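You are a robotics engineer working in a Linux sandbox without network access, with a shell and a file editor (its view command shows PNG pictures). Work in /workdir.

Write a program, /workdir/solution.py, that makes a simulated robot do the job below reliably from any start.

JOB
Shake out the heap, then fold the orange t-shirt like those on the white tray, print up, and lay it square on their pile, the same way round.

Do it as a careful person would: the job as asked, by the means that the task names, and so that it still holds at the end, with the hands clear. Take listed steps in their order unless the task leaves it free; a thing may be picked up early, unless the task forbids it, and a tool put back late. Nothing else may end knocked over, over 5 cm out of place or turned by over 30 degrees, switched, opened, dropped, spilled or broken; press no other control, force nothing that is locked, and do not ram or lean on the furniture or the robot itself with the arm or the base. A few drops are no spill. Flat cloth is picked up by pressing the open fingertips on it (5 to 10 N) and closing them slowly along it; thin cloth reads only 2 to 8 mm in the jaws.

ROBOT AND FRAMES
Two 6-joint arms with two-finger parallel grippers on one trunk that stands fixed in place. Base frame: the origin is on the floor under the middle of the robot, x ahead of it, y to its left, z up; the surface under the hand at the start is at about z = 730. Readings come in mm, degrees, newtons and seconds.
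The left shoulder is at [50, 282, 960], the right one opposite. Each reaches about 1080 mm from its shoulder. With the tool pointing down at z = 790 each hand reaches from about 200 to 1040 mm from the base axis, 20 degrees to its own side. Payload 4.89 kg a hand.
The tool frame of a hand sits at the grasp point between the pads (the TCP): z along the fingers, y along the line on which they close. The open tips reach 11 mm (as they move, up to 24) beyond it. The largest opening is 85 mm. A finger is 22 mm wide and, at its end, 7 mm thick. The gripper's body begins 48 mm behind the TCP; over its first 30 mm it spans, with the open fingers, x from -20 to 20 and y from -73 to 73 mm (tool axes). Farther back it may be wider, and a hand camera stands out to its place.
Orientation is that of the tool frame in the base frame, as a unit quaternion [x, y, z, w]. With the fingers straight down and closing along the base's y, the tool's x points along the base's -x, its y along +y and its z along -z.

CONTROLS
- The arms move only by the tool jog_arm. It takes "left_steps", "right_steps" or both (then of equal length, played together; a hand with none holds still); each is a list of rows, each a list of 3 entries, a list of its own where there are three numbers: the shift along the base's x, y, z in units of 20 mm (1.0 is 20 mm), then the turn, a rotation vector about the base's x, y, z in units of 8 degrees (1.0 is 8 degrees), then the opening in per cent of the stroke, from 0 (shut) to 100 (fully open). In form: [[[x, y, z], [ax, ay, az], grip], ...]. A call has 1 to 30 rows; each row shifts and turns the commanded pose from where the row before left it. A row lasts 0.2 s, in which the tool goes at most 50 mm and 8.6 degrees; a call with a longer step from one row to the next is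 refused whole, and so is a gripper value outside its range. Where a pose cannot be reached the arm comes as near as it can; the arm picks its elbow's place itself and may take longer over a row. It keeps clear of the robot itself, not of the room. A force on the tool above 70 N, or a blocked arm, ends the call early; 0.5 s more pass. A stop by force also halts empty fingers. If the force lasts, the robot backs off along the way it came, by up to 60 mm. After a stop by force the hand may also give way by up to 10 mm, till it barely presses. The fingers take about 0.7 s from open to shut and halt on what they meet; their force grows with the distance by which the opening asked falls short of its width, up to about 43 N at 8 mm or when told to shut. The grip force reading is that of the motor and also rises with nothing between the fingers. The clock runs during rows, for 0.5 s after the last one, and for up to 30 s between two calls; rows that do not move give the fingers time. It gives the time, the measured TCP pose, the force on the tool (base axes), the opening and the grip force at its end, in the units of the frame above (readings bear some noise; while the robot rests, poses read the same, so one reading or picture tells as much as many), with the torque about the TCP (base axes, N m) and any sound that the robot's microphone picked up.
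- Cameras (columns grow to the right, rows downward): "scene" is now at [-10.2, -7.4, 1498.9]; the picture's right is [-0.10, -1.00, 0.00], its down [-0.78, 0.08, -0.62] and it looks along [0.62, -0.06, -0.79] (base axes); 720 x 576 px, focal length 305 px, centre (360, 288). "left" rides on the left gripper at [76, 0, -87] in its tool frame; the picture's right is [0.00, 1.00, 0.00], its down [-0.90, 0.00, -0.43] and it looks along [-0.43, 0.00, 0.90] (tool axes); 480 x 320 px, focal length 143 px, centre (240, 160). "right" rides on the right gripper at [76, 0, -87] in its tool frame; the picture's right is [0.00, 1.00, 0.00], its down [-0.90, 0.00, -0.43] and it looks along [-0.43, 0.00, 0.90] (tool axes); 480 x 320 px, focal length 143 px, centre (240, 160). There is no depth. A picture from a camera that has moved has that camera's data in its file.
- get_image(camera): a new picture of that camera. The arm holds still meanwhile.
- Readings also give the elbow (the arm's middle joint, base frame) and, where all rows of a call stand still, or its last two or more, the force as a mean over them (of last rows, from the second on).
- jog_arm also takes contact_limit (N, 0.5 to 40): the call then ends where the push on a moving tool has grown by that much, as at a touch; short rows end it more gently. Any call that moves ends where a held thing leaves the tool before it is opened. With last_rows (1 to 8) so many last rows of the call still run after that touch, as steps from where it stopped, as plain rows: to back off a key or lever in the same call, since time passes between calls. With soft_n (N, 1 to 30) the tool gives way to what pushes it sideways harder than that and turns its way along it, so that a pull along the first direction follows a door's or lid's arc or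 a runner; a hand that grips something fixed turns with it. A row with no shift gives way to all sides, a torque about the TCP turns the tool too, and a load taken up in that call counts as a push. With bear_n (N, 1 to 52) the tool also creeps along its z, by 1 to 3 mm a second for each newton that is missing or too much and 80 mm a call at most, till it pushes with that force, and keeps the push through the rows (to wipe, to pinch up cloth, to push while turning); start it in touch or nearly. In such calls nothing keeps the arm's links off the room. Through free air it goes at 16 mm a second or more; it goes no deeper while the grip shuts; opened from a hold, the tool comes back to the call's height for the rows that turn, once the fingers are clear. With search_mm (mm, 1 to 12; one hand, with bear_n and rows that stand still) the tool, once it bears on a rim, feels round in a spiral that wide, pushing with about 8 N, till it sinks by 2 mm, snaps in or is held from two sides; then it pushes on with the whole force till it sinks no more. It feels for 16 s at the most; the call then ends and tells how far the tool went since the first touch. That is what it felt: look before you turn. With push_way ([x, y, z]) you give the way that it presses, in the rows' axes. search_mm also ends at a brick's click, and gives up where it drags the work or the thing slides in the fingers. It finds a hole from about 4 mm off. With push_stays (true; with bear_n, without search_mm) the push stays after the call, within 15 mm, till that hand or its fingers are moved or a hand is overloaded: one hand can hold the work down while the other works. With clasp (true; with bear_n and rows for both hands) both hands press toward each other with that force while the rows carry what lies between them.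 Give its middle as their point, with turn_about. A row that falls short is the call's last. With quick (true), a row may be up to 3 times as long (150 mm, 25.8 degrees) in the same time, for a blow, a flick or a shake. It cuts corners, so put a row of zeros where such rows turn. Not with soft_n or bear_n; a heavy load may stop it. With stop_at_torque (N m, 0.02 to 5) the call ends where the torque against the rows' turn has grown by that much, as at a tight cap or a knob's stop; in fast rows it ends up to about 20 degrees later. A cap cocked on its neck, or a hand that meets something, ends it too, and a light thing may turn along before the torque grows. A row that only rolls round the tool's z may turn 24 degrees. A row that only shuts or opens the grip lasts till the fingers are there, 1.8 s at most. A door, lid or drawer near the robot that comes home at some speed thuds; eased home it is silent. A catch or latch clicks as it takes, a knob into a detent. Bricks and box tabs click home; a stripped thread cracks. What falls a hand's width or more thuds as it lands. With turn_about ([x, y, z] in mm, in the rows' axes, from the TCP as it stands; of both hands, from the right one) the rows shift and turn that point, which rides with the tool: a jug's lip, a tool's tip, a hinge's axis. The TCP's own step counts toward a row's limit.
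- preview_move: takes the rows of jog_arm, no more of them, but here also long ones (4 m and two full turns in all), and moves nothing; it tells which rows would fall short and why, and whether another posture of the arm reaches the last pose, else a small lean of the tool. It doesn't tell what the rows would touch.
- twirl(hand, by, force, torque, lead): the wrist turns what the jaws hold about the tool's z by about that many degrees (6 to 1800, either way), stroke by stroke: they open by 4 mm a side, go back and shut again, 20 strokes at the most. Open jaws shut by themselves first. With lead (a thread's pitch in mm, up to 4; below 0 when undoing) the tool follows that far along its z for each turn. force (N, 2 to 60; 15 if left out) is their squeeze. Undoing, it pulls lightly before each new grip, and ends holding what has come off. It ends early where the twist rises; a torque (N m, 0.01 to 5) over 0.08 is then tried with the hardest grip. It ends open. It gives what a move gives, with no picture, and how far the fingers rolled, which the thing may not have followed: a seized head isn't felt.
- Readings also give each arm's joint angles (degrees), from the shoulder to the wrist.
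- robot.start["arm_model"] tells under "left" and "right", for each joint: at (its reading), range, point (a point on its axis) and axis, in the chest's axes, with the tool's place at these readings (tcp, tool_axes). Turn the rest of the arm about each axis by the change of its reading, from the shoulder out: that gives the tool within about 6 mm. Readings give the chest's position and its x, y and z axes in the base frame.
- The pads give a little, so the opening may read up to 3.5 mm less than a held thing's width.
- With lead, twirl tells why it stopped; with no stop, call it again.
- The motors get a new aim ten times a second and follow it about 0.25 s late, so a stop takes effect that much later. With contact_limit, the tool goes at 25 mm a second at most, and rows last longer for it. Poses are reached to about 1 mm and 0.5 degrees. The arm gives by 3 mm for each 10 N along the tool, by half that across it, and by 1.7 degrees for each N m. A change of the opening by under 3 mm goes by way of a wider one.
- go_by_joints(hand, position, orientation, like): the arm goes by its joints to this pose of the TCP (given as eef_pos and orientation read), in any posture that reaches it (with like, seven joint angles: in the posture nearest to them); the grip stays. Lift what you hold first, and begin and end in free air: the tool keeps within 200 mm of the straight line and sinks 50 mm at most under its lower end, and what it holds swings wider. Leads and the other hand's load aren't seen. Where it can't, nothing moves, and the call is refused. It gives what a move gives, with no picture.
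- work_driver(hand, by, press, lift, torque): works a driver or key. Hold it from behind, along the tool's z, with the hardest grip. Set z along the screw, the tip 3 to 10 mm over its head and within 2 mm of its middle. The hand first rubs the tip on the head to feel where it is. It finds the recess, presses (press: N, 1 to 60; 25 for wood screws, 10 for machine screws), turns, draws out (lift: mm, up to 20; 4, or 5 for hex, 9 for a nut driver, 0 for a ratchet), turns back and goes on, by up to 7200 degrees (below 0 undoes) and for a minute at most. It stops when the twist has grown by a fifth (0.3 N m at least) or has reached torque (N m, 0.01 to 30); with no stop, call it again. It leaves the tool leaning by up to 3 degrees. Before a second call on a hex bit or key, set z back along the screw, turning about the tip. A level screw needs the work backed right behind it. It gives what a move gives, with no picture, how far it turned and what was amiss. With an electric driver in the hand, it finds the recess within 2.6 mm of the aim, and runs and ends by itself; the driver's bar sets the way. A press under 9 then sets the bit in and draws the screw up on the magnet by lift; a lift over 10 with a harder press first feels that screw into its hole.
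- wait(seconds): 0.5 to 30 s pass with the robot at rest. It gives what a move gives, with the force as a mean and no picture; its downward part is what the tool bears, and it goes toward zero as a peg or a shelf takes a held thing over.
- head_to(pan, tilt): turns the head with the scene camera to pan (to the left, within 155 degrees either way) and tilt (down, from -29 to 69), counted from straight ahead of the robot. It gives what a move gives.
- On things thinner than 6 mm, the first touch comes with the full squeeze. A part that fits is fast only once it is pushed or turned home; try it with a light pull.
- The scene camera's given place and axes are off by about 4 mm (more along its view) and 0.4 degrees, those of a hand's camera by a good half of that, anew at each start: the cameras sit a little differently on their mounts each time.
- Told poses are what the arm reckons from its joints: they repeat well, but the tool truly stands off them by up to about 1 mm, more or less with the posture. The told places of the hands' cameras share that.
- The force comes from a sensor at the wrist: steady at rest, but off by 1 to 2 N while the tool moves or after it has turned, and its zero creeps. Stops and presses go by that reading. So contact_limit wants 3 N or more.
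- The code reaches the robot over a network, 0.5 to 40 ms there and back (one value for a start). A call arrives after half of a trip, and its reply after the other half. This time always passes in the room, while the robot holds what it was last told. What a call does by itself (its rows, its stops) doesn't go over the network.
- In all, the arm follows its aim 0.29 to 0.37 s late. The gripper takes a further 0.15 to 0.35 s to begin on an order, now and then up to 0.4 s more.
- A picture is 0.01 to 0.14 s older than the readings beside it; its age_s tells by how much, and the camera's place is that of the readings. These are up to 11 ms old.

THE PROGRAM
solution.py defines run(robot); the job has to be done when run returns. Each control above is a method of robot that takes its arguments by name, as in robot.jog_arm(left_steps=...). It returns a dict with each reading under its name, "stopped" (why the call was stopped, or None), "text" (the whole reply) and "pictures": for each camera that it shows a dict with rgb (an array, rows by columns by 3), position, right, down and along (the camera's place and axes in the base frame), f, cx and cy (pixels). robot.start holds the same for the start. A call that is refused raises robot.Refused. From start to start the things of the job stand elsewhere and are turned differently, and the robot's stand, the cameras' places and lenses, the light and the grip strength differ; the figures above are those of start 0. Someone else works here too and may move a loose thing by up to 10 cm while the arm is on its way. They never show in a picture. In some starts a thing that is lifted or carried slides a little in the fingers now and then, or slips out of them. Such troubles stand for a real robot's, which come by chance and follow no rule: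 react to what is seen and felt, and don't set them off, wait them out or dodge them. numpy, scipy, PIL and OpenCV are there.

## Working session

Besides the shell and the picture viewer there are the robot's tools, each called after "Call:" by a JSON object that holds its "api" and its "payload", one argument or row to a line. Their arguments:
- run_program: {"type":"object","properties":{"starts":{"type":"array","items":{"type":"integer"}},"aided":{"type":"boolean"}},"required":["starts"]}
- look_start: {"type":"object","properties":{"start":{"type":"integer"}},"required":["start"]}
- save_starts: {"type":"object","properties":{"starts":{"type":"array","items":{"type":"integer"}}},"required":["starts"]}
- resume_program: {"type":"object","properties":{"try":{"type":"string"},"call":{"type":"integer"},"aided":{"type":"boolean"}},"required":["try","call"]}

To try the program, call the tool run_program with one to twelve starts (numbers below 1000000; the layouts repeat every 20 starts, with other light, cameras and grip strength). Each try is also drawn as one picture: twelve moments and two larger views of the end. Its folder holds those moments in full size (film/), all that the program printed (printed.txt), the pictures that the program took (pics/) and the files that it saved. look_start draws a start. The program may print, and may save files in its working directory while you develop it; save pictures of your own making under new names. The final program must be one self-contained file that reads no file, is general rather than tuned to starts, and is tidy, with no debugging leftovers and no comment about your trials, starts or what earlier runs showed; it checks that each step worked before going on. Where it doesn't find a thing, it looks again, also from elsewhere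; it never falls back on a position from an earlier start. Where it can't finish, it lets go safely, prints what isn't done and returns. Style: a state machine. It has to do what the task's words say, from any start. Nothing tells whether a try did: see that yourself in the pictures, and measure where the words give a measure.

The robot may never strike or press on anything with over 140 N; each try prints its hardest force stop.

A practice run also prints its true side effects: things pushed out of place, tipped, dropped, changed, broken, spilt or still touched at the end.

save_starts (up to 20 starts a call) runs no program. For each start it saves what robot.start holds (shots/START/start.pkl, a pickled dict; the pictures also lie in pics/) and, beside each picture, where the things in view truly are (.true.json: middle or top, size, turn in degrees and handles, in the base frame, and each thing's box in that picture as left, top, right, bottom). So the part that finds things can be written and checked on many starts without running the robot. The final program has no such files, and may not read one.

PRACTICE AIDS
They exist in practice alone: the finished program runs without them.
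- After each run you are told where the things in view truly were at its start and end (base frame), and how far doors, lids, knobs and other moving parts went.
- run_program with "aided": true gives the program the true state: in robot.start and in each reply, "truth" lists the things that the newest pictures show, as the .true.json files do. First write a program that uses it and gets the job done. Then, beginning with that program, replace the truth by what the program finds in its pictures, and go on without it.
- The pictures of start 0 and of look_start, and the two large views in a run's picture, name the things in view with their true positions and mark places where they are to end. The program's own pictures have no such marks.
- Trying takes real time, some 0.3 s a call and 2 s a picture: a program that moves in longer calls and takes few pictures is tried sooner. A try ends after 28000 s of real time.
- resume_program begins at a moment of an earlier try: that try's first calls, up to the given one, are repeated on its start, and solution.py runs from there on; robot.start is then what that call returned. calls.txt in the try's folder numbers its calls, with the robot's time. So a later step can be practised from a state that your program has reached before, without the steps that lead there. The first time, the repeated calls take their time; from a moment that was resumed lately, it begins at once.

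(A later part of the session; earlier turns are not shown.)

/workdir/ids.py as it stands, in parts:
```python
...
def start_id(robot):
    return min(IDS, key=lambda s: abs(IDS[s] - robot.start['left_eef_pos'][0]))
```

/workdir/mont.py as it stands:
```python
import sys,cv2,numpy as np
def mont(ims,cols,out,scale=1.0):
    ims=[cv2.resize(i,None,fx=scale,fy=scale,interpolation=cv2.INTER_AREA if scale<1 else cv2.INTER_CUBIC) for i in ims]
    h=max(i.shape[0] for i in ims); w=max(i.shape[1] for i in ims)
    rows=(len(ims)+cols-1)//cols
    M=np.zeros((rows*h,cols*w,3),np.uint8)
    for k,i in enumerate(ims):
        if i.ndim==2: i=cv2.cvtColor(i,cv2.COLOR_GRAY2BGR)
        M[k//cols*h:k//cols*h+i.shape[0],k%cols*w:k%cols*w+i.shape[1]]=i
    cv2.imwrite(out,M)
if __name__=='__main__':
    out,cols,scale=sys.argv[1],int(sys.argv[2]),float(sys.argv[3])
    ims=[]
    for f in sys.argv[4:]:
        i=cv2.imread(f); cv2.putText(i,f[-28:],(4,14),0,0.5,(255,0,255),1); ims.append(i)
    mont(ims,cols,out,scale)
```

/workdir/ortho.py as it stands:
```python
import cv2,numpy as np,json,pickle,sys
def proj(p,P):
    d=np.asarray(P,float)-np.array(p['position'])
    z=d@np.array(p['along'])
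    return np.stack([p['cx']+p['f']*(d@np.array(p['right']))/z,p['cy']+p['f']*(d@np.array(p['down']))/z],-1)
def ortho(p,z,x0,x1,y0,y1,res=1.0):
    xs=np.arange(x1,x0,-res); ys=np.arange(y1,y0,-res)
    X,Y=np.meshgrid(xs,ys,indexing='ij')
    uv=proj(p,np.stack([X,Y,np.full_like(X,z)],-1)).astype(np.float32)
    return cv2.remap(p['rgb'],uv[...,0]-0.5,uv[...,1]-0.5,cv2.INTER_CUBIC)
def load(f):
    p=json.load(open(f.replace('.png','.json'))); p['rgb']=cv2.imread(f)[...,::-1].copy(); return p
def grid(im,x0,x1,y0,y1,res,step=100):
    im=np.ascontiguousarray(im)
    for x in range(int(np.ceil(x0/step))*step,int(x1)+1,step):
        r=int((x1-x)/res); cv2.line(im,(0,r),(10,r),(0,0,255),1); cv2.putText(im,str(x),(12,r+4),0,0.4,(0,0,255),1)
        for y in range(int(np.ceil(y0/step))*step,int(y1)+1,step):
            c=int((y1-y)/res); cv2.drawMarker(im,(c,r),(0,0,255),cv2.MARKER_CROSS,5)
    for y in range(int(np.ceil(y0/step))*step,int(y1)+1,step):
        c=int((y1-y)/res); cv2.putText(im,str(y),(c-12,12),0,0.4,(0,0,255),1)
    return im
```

View /workdir/v/a.png

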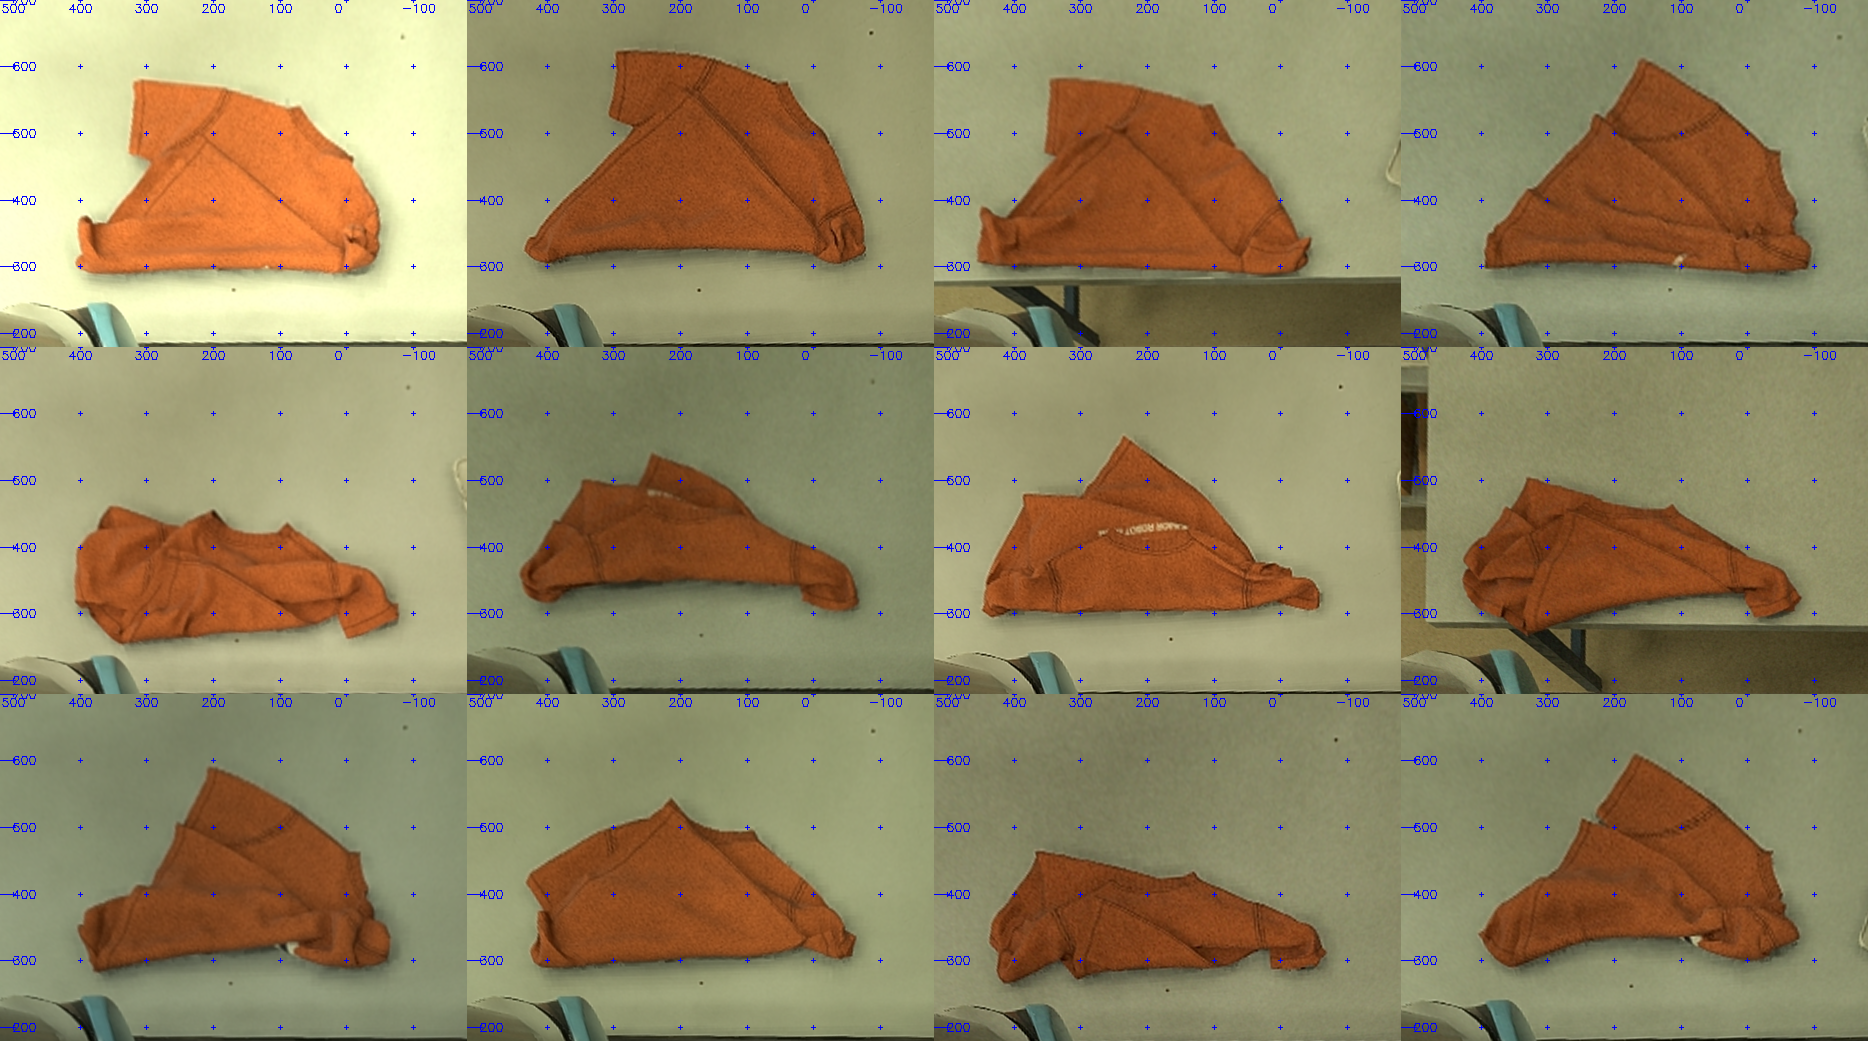

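View /workdir/v/b.png

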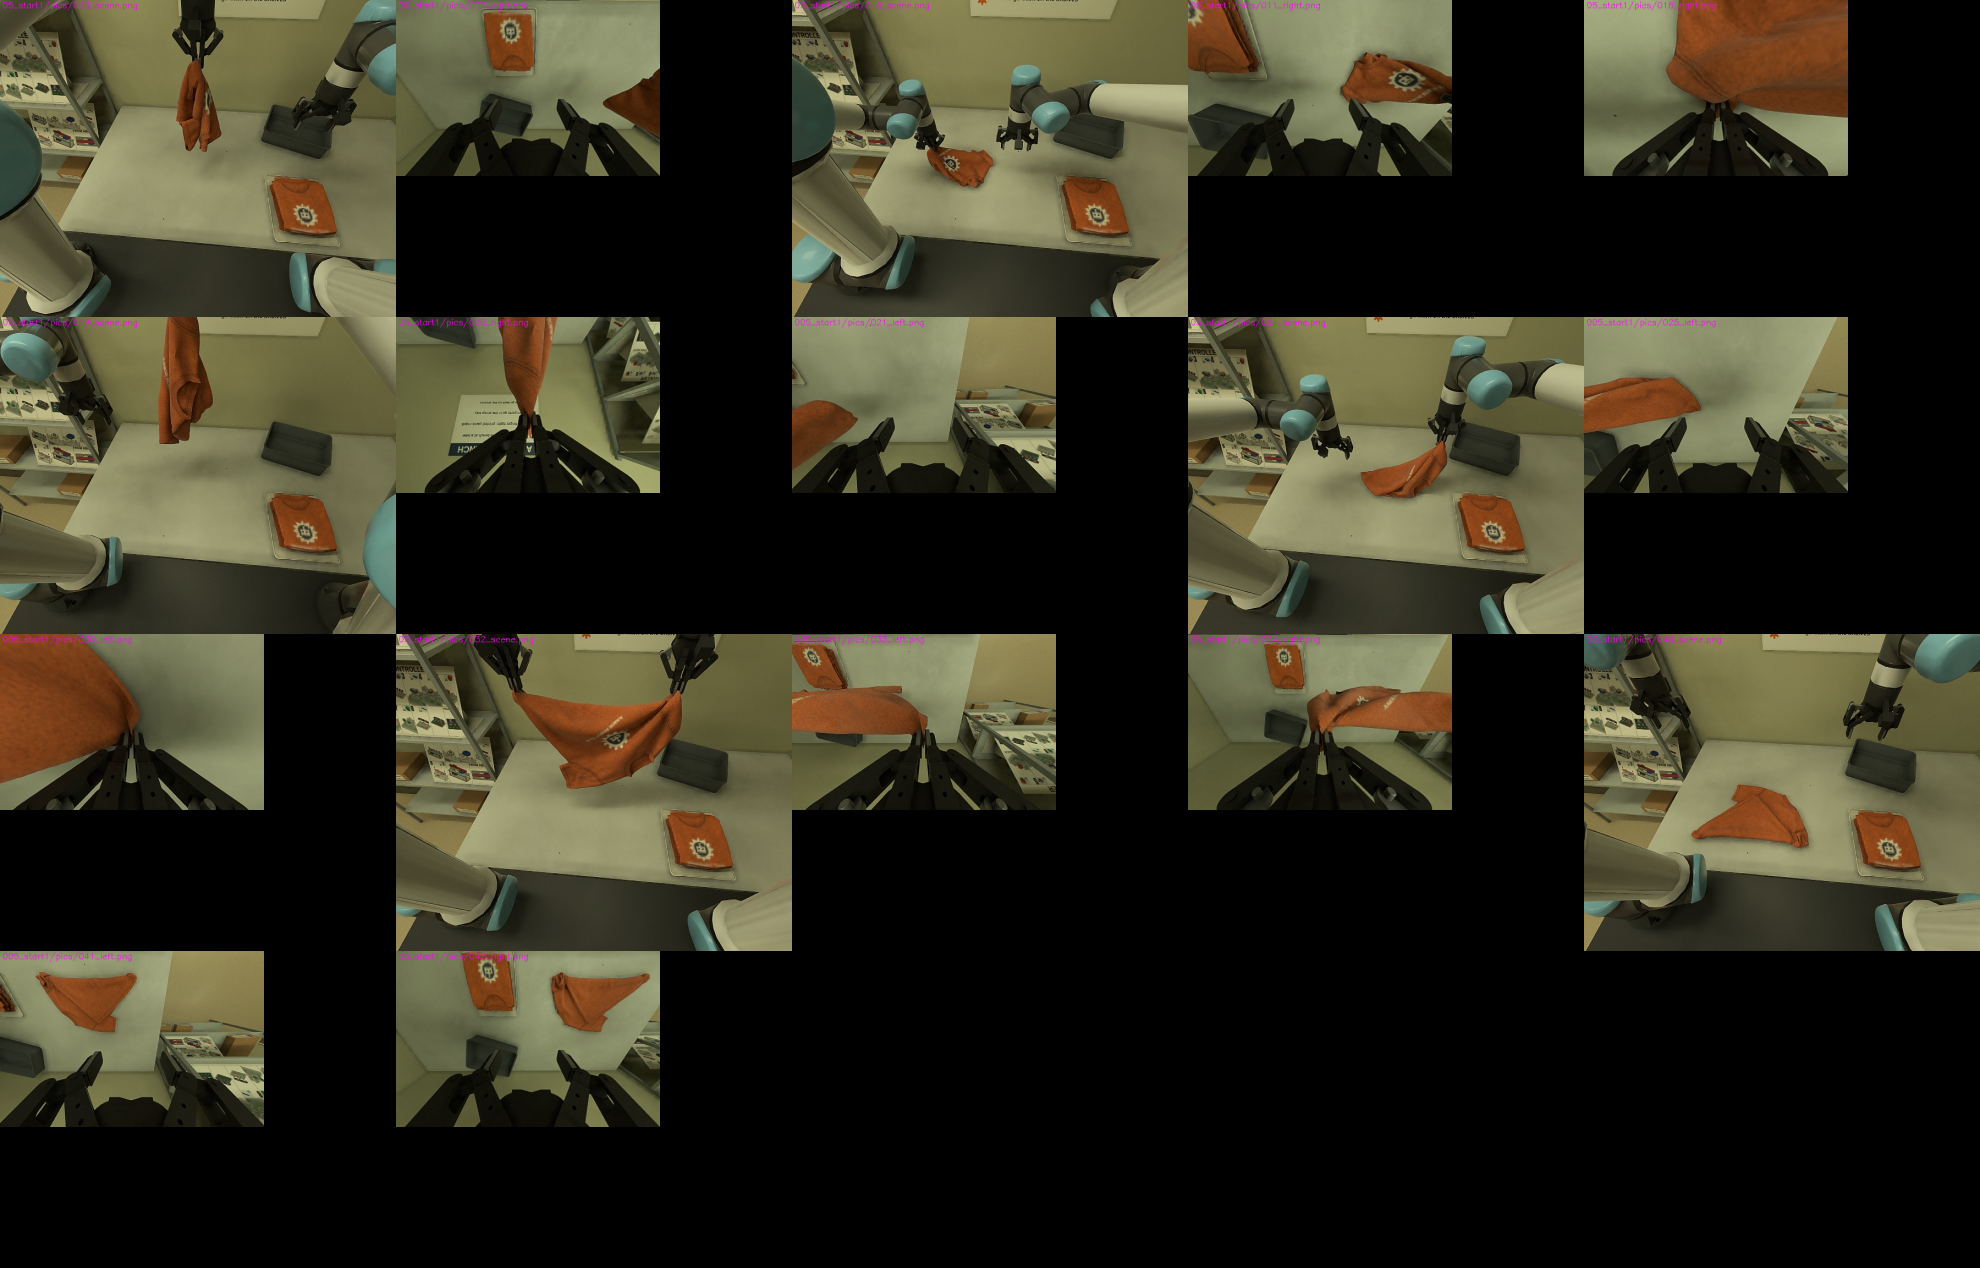

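```bash
cd /workdir; python3 -c "
from ortho import *
from mont import mont
import glob
ims=[]
for k in (2,3):
  for s in range(12):
    f=sorted(glob.glob(f'runs/005_start{s}/pics/*scene.png'))[k]
    p=load(f)
    ims.append(grid(ortho(p,735,380,760,-150,320,1.5),380,760,-150,320,1.5)[...,::-1]) if k==2 else None
for s in range(12):
    f=sorted(glob.glob(f'runs/005_start{s}/pics/*scene.png'))[4]
    ims.append(grid(ortho(load(f),735,380,760,-200,270,1.5),380,760,-200,270,1.5)[...,::-1])
for s in range(12):
    p=load(sorted(glob.glob(f'runs/005_start{s}/pics/*scene.png'))[5])
    u,v=proj(p,[520,50,1130]).astype(int)
    ims.append(p['rgb'][max(v-140,0):max(v-140,0)+253,u-156:u+156,::-1])
mont(ims,6,'v/a.png')
"; for s in 0 1 2 3 4 5 6 7 8 9 10 11; do grep "LOOK scene" runs/005_start$s/printed.txt | sed -n 3p | cut -c21-; done
```

```text
([[567.0, 54.0, 1142.0], [603.0, 93.0, 967.0], [532.0, 131.0, 974.0], [564.0, 100.0, 1455.0]], [570.0, 51.0, 1195.0], 0.09, 1465.0)
([[610.0, 9.0, 1130.0], [590.0, 149.0, 943.0], [584.0, 129.0, 969.0], [567.0, 98.0, 1445.0]], [519.0, 65.0, 1184.0], 0.1, 1465.0)
([[558.0, 73.0, 1073.0], [606.0, 130.0, 905.0], [501.0, 79.0, 938.0], [572.0, 99.0, 1441.0]], [596.0, 49.0, 1173.0], 0.12, 1461.0)
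([[600.0, 57.0, 1119.0], [582.0, 186.0, 986.0], [513.0, 138.0, 1046.0], [569.0, 101.0, 1448.0]], [548.0, 78.0, 1270.0], 0.11, 1458.0)
([[610.0, 138.0, 1107.0], [524.0, 62.0, 940.0], [567.0, 135.0, 995.0], [541.0, 98.0, 1425.0]], [585.0, 151.0, 1255.0], 0.1, 1469.0)
([[583.0, 208.0, 1080.0], [522.0, 92.0, 905.0], [551.0, 130.0, 953.0], [546.0, 100.0, 1427.0]], [629.0, 157.0, 1222.0], 0.12, 1455.0)
([[581.0, 173.0, 1055.0], [560.0, 59.0, 885.0], [545.0, 130.0, 940.0], [552.0, 99.0, 1426.0]], [629.0, 149.0, 1211.0], 0.11, 1452.0)
([[539.0, 192.0, 1106.0], [511.0, 96.0, 928.0], [556.0, 122.0, 962.0], [555.0, 96.0, 1417.0]], [630.0, 144.0, 1217.0], 0.11, 1457.0)
([[644.0, 95.0, 1171.0], [608.0, 110.0, 1023.0], [510.0, 148.0, 1059.0], [554.0, 100.0, 1451.0]], [514.0, 52.0, 1279.0], 0.12, 1472.0)
([[668.0, 64.0, 1148.0], [593.0, 104.0, 953.0], [634.0, 95.0, 965.0], [552.0, 98.0, 1420.0]], [628.0, 54.0, 1210.0], 0.09, 1453.0)
([[615.0, 158.0, 1084.0], [510.0, 74.0, 918.0], [506.0, 136.0, 958.0], [550.0, 99.0, 1420.0]], [609.0, 149.0, 1209.0], 0.1, 1454.0)
([[639.0, 79.0, 1154.0], [587.0, 106.0, 1008.0], [529.0, 137.0, 1065.0], [575.0, 99.0, 1443.0]], [510.0, 53.0, 1284.0], 0.11, 1468.0)
```

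View /workdir/v/a.png

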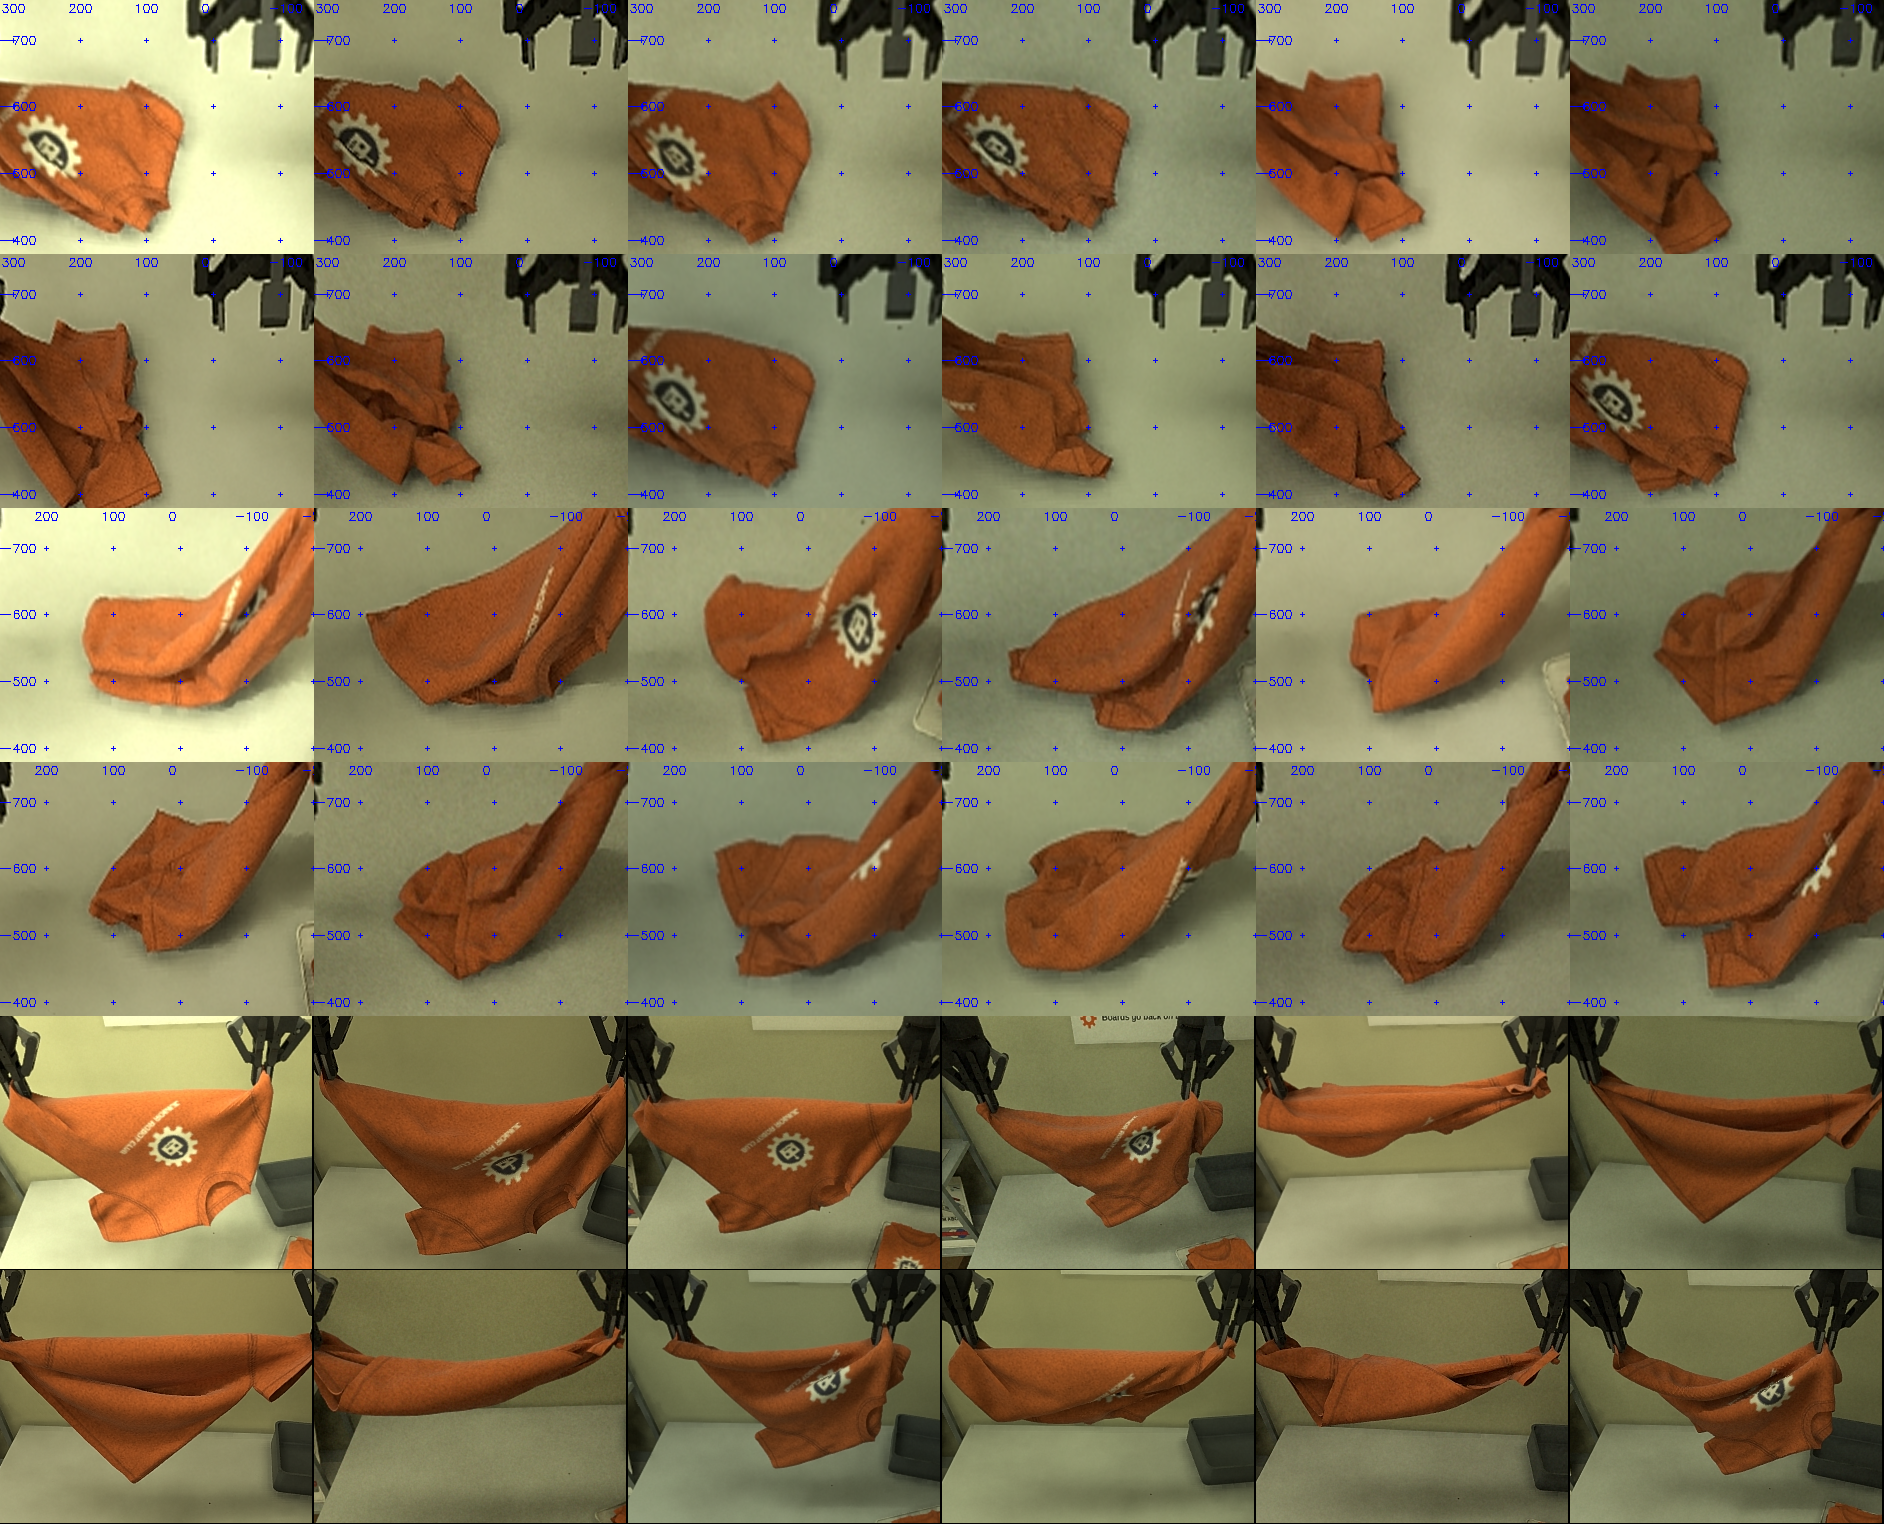

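```bash
cd /workdir; python3 -c "
from ortho import *
from mont import mont
import glob
ims=[]
f=sorted(glob.glob(f'runs/005_start1/pics/*scene.png'))[-1]
ims.append(grid(ortho(load(f),734,280,660,-100,450,0.6),280,660,-100,450,0.6,50)[...,::-1])
p=load(sorted(glob.glob(f'runs/005_start2/pics/*scene.png'))[5])
xs=np.arange(330,-220,-0.6); zs=np.arange(1300,920,-0.6)
Z,Y=np.meshgrid(zs,xs,indexing='ij')
uv=proj(p,np.stack([np.full_like(Z,490),Y,Z],-1)).astype(np.float32)
ims.append(grid(cv2.remap(p['rgb'],uv[...,0],uv[...,1],cv2.INTER_CUBIC),920,1300,-220,330,0.6,50)[...,::-1])
mont(ims,2,'v/a.png')
"
```

```text
(no output)
```

View /workdir/v/a.png

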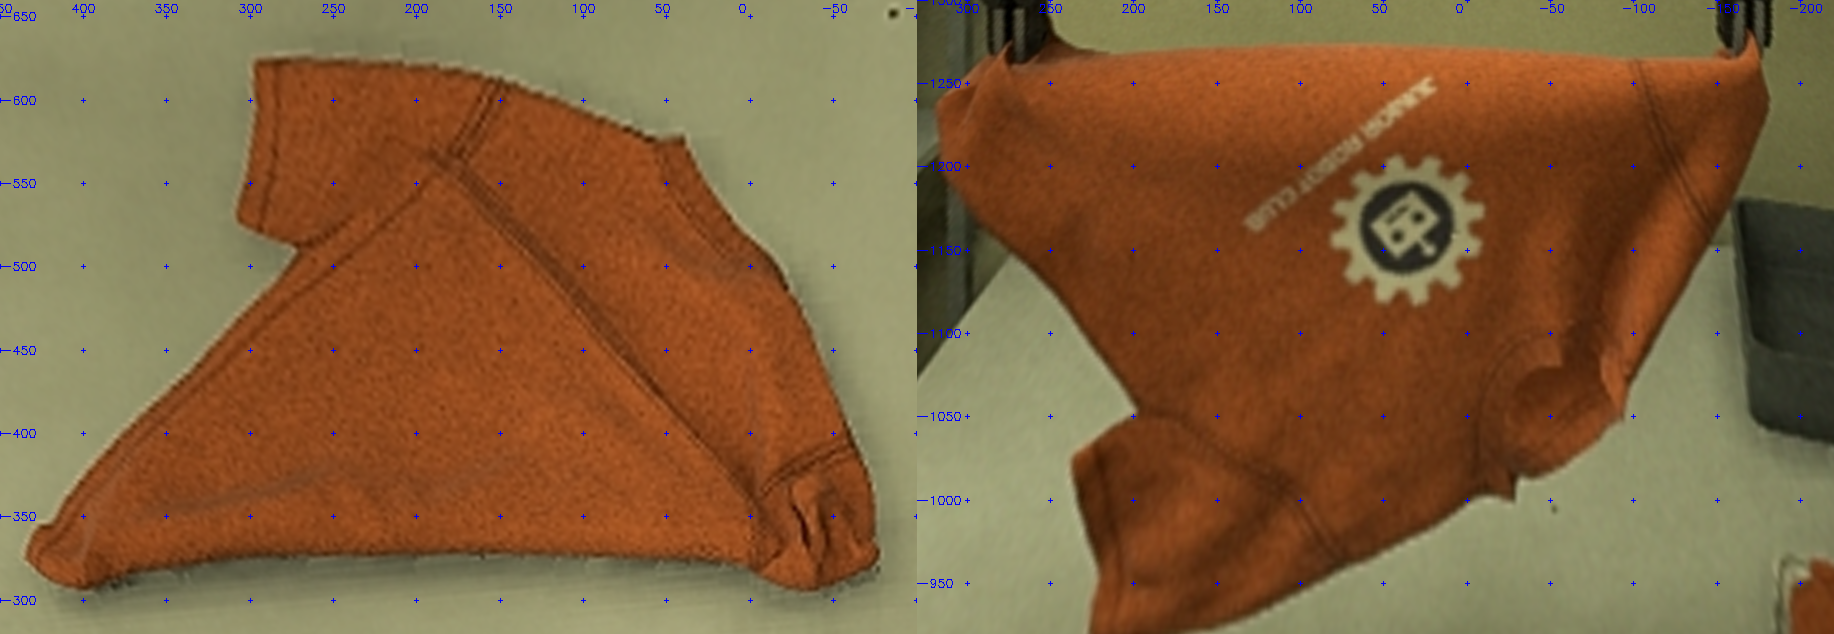

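```bash
cd /workdir; mkdir -p src; cat > src/a_head.py <<'E'
"""Shake out a heaped t-shirt, fold it like those on the pile and lay it on top of them.

Lengths are in mm and angles in degrees, in the robot's base frame.  On the shirt, u runs across
from the centre line and v runs from the top of the collar toward the hem.
"""
import math

import cv2
import numpy as np
from scipy.ndimage import gaussian_filter1d
from scipy.spatial import cKDTree
from scipy.spatial.transform import Rotation

HANDS = ("left", "right")
TABLE_Z = 730.0


def unit(angle):
    return np.array([math.cos(math.radians(angle)), math.sin(math.radians(angle))])


def heading(vector):
    return math.degrees(math.atan2(vector[1], vector[0]))


def wrap(angle, middle=0.0):
    return (angle - middle + 180.0) % 360.0 - 180.0 + middle


def length(vector):
    return np.linalg.norm(vector, axis=-1)


class Frame:
    """A place and direction on the table: v runs along `angle`, u a quarter turn left of it."""

    def __init__(self, origin, angle):
        self.origin, self.angle = np.asarray(origin, float), angle
        self.across, self.along = unit(angle + 90), unit(angle)
        self.axes = np.stack([self.across, self.along])

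    def world(self, uv):
        return self.origin + np.asarray(uv, float) @ self.axes

    def local(self, xy):
        return (np.asarray(xy, float) - self.origin) @ self.axes.T


E
cat > src/b_vision.py <<'E'
# ---------------------------------------------------------------------------------- pictures

CELL = 2.0
MAP_ORIGIN = np.array([100.0, -800.0])
MAP_XY = MAP_ORIGIN + CELL * np.stack(np.indices((550, 800)), -1)


def to_cell(xy):
    """Map coordinates (column, row) of points on the table."""
    return ((np.asarray(xy, float) - MAP_ORIGIN) / CELL)[..., ::-1]


def map_value(layer, xy):
    column, row = np.moveaxis(np.round(to_cell(xy)).astype(int), -1, 0)
    return layer[np.clip(row, 0, layer.shape[0] - 1), np.clip(column, 0, layer.shape[1] - 1)]


def map_polygon(points):
    layer = np.zeros(MAP_XY.shape[:2], np.uint8)
    cv2.fillPoly(layer, [np.round(to_cell(points) * 8).astype(np.int32)], 1, shift=3)
    return layer > 0


def grown(mask, by):
    """The mask widened by so many mm, or narrowed if that is negative."""
    size = 2 * round(abs(by) / CELL) + 1
    disc = cv2.getStructuringElement(cv2.MORPH_ELLIPSE, (size, size))
    return (cv2.dilate if by > 0 else cv2.erode)(mask.astype(np.uint8), disc) > 0


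def project(picture, points):
    """Pixels (column, row) of points in the base frame."""
    ray = np.asarray(points, float) - picture["position"]
    depth = np.maximum(ray @ picture["along"], 1.0)
    column = picture["cx"] + picture["f"] * (ray @ picture["right"]) / depth
    row = picture["cy"] + picture["f"] * (ray @ picture["down"]) / depth
    return np.stack([column, row], -1) - 0.5


def resample(polygon, step=4.0):
    """Evenly spaced points round a closed polygon, anticlockwise, with their outward normals."""
    if cv2.contourArea(polygon.astype(np.float32), True) < 0:
        polygon = polygon[::-1]
    ring = np.vstack([polygon, polygon[:1]])
    run = np.r_[0, np.cumsum(length(np.diff(ring, axis=0)))]
    at = np.linspace(0, run[-1], max(12, round(run[-1] / step)), endpoint=False)
    points = np.stack([np.interp(at, run, ring[:, k]) for k in (0, 1)], 1)
    tangent = np.roll(points, -2, 0) - np.roll(points, 2, 0)
    tangent /= np.maximum(length(tangent), 1e-6)[:, None]
    return points, tangent[:, ::-1] * [1, -1]


class Patch:
    """A connected piece of orange cloth on a map, with the print that shows on it."""

    def __init__(self, contour, orange):
        self.mask = cv2.drawContours(np.zeros(orange.shape, np.uint8), [contour], 0, 1, -1) > 0
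        outline = MAP_ORIGIN + CELL * contour[:, 0, ::-1].astype(float)
        self.outline, self.normals = resample(gaussian_filter1d(outline, 1.5, axis=0, mode="wrap"))
        self.outline += self.normals * CELL / 2
        self.area = self.mask.sum() * CELL ** 2
        self.centre = MAP_XY[self.mask].mean(0)
        self.logo = None
        count, _, stats, centres = cv2.connectedComponentsWithStats((self.mask & ~orange).astype(np.uint8))
        if count > 1:
            biggest = 1 + np.argmax(stats[1:, cv2.CC_STAT_AREA])
            if stats[biggest, cv2.CC_STAT_AREA] * CELL ** 2 > 1800:
                self.logo = MAP_ORIGIN + CELL * centres[biggest, ::-1]


class View:
    """A picture laid out as a map on a level plane, or on any other plane given by its points."""

    def __init__(self, picture, z=TABLE_Z + 4, points=None):
        if points is None:
            points = np.dstack([MAP_XY, np.full(MAP_XY.shape[:2], z)])
        pixels = project(picture, points).astype(np.float32)
        rgb = cv2.GaussianBlur(picture["rgb"].astype(np.float32), (0, 0), 0.5)
        clear = picture.get("clear", np.ones(rgb.shape[:2], np.uint8))
        self.rgb = cv2.remap(rgb, pixels, None, cv2.INTER_LINEAR)
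        self.seen = cv2.remap(clear, pixels, None, cv2.INTER_NEAREST) > 0
        red, green = self.rgb[..., 0], self.rgb[..., 1]
        self.orange = self.seen & (red - green > 0.17 * (red + green) + 3)

    def patches(self, within, least_area=6000):
        """The pieces of orange cloth inside a region, largest first."""
        orange = self.orange & within
        closed = grown(grown(orange, 2), -2).astype(np.uint8)
        contours, _ = cv2.findContours(closed, cv2.RETR_EXTERNAL, cv2.CHAIN_APPROX_NONE)
        found = [Patch(c, orange) for c in contours if cv2.contourArea(c) * CELL ** 2 > least_area]
        return sorted(found, key=lambda patch: -patch.area)

    def shift_of(self, patch, near, radius=90.0, search=30.0):
        """How far this view shows the patch moved near a point, and the share that then differs."""
        column, row = np.round(to_cell(near)).astype(int)
        r, s = round(radius / CELL), round(search / CELL)

        def window(layer, half):
            return cv2.getRectSubPix(layer.astype(np.float32), (2 * half + 1,) * 2, (float(column), float(row)))

        weight = window(self.seen & (length(MAP_XY - near) < radius), r)
        now, before = window(self.orange, r), window(patch.mask, r + s)
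        differ = cv2.matchTemplate(before, weight * (1 - 2 * now), cv2.TM_CCORR) + (weight * now).sum()
        differ /= max(weight.sum(), 1.0)
        shifts = (s - np.stack(np.indices(differ.shape), -1)) * CELL
        best = np.unravel_index(np.argmin(differ + 3e-4 * length(shifts)), differ.shape)
        return shifts[best], float(differ[best])


# --------------------------------------------------------------------------- the shirt's shape

HALF_SHAPE = {"neck": (50, 0), "shoulder": (150, 48), "sleeve": (264, 150), "cuff": (202, 222),
              "armpit": (164, 207), "hem": (165, 496)}
SHIRT_LENGTH, SHIRT_HALF_WIDTH = 496.0, 165.0
HALF_OUTLINE = np.array(list(HALF_SHAPE.values()), float)
SHAPE = np.vstack([HALF_OUTLINE, HALF_OUTLINE[::-1] * [-1, 1], [[0, 8]]])
SHAPE_POINTS, SHAPE_NORMALS = resample(SHAPE, 8.0)


class ShirtFit:
    """The flat shirt's outline, laid where it best follows the outline of a patch."""

    def __init__(self, patch, guess=None):
        self.patch, self.tree = patch, cKDTree(patch.outline)
        frames = [self.settle(frame) for frame in ([guess] if guess else self.proposals())]
        self.frame = max(frames, key=self.merit)
        self.followed = self.pairs(self.frame, 13.0)[0]
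        flat = map_polygon(self.frame.world(SHAPE))
        self.overlap = (flat & patch.mask).sum() / (flat | patch.mask).sum()

    def proposals(self, count=10):
        """The places on which most pairs of like-facing outline points agree."""
        points, normals = self.patch.outline[::2], self.patch.normals[::2]
        peaks = []
        for angle in range(0, 360, 4):
            axes = Frame((0, 0), angle).axes
            i, j = np.nonzero(normals @ (SHAPE_NORMALS @ axes).T > 0.96)
            middle = np.array([0, SHIRT_LENGTH / 2])
            bins = (points[i] - (SHAPE_POINTS[j] - middle) @ axes - self.patch.centre) / 6 + 60
            bins = bins[((bins >= 0) & (bins < 120)).all(1)].astype(int)
            votes = np.bincount(bins[:, 0] * 120 + bins[:, 1], minlength=120 * 120).reshape(120, 120)
            votes = cv2.GaussianBlur(votes.astype(np.float32), (0, 0), 1.2)
            peak = np.array(np.unravel_index(votes.argmax(), votes.shape))
            peaks.append((votes.max(), Frame(self.patch.centre + (peak - 59.5) * 6 - middle @ axes, angle)))
        tops = [peak for k, peak in enumerate(peaks) if peak[0] >= max(peaks[k - 1][0], peaks[(k + 1) % len(peaks)][0])]
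        return [frame for _, frame in sorted(tops, key=lambda peak: -peak[0])[:count]]

    def pairs(self, frame, within):
        gap, nearest = self.tree.query(frame.world(SHAPE_POINTS))
        alike = ((SHAPE_NORMALS @ frame.axes) * self.patch.normals[nearest]).sum(1) > 0.7
        return (gap < within) & alike, nearest

    def settle(self, frame):
        for within in (25, 20, 15, 12, 10, 10):
            good, nearest = self.pairs(frame, within)
            if good.sum() < 8:
                break
            points, normals = frame.world(SHAPE_POINTS[good]), self.patch.normals[nearest[good]]
            pivot = points.mean(0)
            arm = (points - pivot) / 200
            rows = np.c_[normals, arm[:, 0] * normals[:, 1] - arm[:, 1] * normals[:, 0]]
            gaps = ((self.patch.outline[nearest[good]] - points) * normals).sum(1)
            step = np.linalg.solve(rows.T @ rows + 0.3 * np.eye(3), rows.T @ gaps)
            turned = Frame(pivot + step[:2], frame.angle + math.degrees(step[2] / 200))
            frame = Frame(turned.world(Frame(pivot, frame.angle).local(frame.origin)), turned.angle)
        return frame

    def merit(self, frame):
        outside = self.patch.mask & ~map_polygon(frame.world(SHAPE))
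        return self.pairs(frame, 10.0)[0].sum() * 8.0 - outside.sum() * CELL ** 2 / 80

    def share(self, name, side, radius=90.0):
        """How much of the outline near a named place the patch follows."""
        near = length(SHAPE_POINTS - np.multiply(HALF_SHAPE[name], (side, 1))) < radius
        return self.followed[near].mean()


def tips_of(patch, span=9):
    """The pointed places of a patch's outline: position, inward direction and angle."""
    points = patch.outline
    ahead, behind = np.roll(points, -span, 0) - points, np.roll(points, span, 0) - points
    cross = ahead[:, 0] * behind[:, 1] - ahead[:, 1] * behind[:, 0]
    angle = np.degrees(np.arctan2(cross, (ahead * behind).sum(1))) % 360
    sharpest = np.min([np.roll(angle, k) for k in range(-span, span + 1)], 0)
    inward = (ahead + behind) / np.maximum(length(ahead + behind), 1e-6)[:, None]
    return [(points[k], inward[k], angle[k]) for k in np.nonzero((angle == sharpest) & (angle < 145))[0]]


E
cat > pv.py <<'E'
import sys,glob,json,time,re
exec(open('/workdir/src/a_head.py').read()+open('/workdir/src/b_vision.py').read())
from mont import mont
def load(f):
    p={k:(np.array(v) if isinstance(v,list) else v) for k,v in json.load(open(f.replace('.png','.json'))).items()}; p['rgb']=cv2.imread(f)[...,::-1].copy(); return p
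def draw(view,centre,half=(300,330),lines=(),dots=(),text='',scale=1.0):
    im=np.ascontiguousarray(np.clip(view.rgb,0,255).astype(np.uint8)[...,::-1])
    im=cv2.resize(im,None,fx=scale,fy=scale,interpolation=cv2.INTER_CUBIC)
    px=lambda p:np.round((to_cell(p)+0.5)*scale-0.5).astype(np.int32)
    for l,c in lines: cv2.polylines(im,[px(l)],True,c,1)
    for d,c in dots: cv2.circle(im,tuple(px(d).tolist()),3,c,-1)
    c=px(centre); h=(np.array(half)/CELL*scale).astype(int)
    im=cv2.getRectSubPix(im,(2*int(h[1]),2*int(h[0])),(float(c[0]),float(c[1])))[::-1,::-1].copy()
    for k,t in enumerate(text.split('\n')): cv2.putText(im,t,(3,12+13*k),0,0.42,(255,0,0),1)
    return im
E
python3 - <<'E'
from pv import *
ims=[]
for s in range(12):
    v=View(load(sorted(glob.glob(f'runs/005_start{s}/pics/*scene.png'))[-1]))
    P=v.patches((MAP_XY[...,1]>-125)&(MAP_XY[...,1]<480)&(MAP_XY[...,0]<950))[0]
    t=time.time(); F=ShirtFit(P); t=time.time()-t
    T=tips_of(P)
    ims.append(draw(v,P.centre,lines=[(F.frame.world(SHAPE),(255,0,0))],dots=[(p,(0,255,0) if a<105 else (0,255,255)) for p,i,a in T],text='%.2f %.2f t%.2f\n'%(F.overlap,F.followed.mean(),t)+' '.join('%.1f'%F.share(n,k) for n in('hem','sleeve') for k in(-1,1))))
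mont(ims,6,'v/a.png')
import pickle
for s in range(20):
    d=pickle.load(open(f'shots/{s}/start.pkl','rb')); P=d['pictures']
    print(s,P['scene']['position'],P['scene']['f'],d['head pan, tilt'],(P['left']['position']-d['left_eef_pos']).round(0),P['left']['f'],P['left']['along'].round(2),P['right']['f'])
E
```

```text
0 [ -10.2   -7.4 1498.9] 305.4 [-5.5, 51.8] [-76.  -0.  86.] 143.2 [ 0.43  0.   -0.9 ] 143.2
1 [ -10.1    6.7 1498.9] 346.1 [5.1, 51.6] [-75.   0.  86.] 143.2 [ 0.43 -0.   -0.9 ] 143.2
2 [  -5.6    1.7 1505.2] 298.0 [1.2, 47.1] [-76.   0.  86.] 143.2 [ 0.43 -0.   -0.9 ] 143.2
3 [  -9.5   -4.9 1499.6] 269.0 [-3.7, 51.2] [-76.   0.  86.] 143.2 [ 0.43 -0.   -0.9 ] 143.2
4 [  -9.2   -4.4 1499.9] 310.1 [-3.2, 50.9] [-76.  -1.  86.] 143.2 [ 0.43  0.   -0.9 ] 143.2
5 [ -11.6   10.6 1497.5] 315.4 [8.1, 52.7] [-75.   0.  86.] 143.2 [ 0.43  0.   -0.9 ] 143.2
6 [  -9.8    4.6 1499.2] 341.9 [3.5, 51.5] [-76.  -0.  86.] 143.2 [ 0.43  0.   -0.9 ] 143.2
7 [  -2.8   -4.8 1510.1] 374.5 [-3.3, 43.6] [-76.  -1.  86.] 143.2 [ 0.43  0.   -0.9 ] 143.2
8 [-9.5000e+00  1.0000e+00  1.4994e+03] 289.5 [0.8, 51.3] [-76.  -0.  86.] 143.2 [ 0.43 -0.   -0.9 ] 143.2
9 [-8.6000e+00  1.2000e+00  1.5006e+03] 321.8 [0.9, 50.4] [-76.   0.  86.] 143.2 [ 0.43 -0.   -0.9 ] 143.2
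10 [  -9.7    5.2 1499.4] 315.0 [3.9, 51.3] [-76.   0.  86.] 143.2 [ 0.43 -0.   -0.9 ] 143.2
11 [  -9.6    3.2 1499.2] 293.1 [2.4, 51.4] [-77.   1.  86.] 143.2 [ 0.43 -0.   -0.9 ] 143.2
12 [-8.5000e+00 -9.0000e-01  1.4984e+03] 331.1 [-0.7, 51.2] [-76.   0.  86.] 143.2 [ 0.43 -0.   -0.9 ] 143.2
13 [-9.1e+00 -5.0e-01  1.5e+03] 283.6 [-0.4, 50.9] [-75.   1.  86.] 143.2 [ 0.43 -0.   -0.9 ] 143.2
14 [  -9.6   -2.8 1499.3] 312.7 [-2.1, 51.4] [-76.  -0.  86.] 143.2 [ 0.43 -0.   -0.9 ] 143.2
15 [  -7.    -3.9 1503. ] 369.4 [-2.8, 48.7] [-75.  -0.  86.] 143.2 [ 0.43 -0.   -0.9 ] 143.2
16 [  -9.4    5.3 1499.8] 333.9 [4.0, 51.0] [-76.   0.  86.] 143.2 [ 0.43 -0.   -0.9 ] 143.2
17 [ -10.    -4.4 1498.9] 275.7 [-3.3, 51.7] [-76.   0.  86.] 143.2 [ 0.43  0.   -0.9 ] 143.2
18 [  -3.1   12.5 1511.1] 370.0 [8.5, 43.0] [-76.   0.  86.] 143.2 [ 0.43  0.   -0.9 ] 143.2
19 [  -9.8    4.4 1499.1] 311.6 [3.3, 51.5] [-75.   0.  86.] 143.2 [ 0.43 -0.   -0.9 ] 143.2
```

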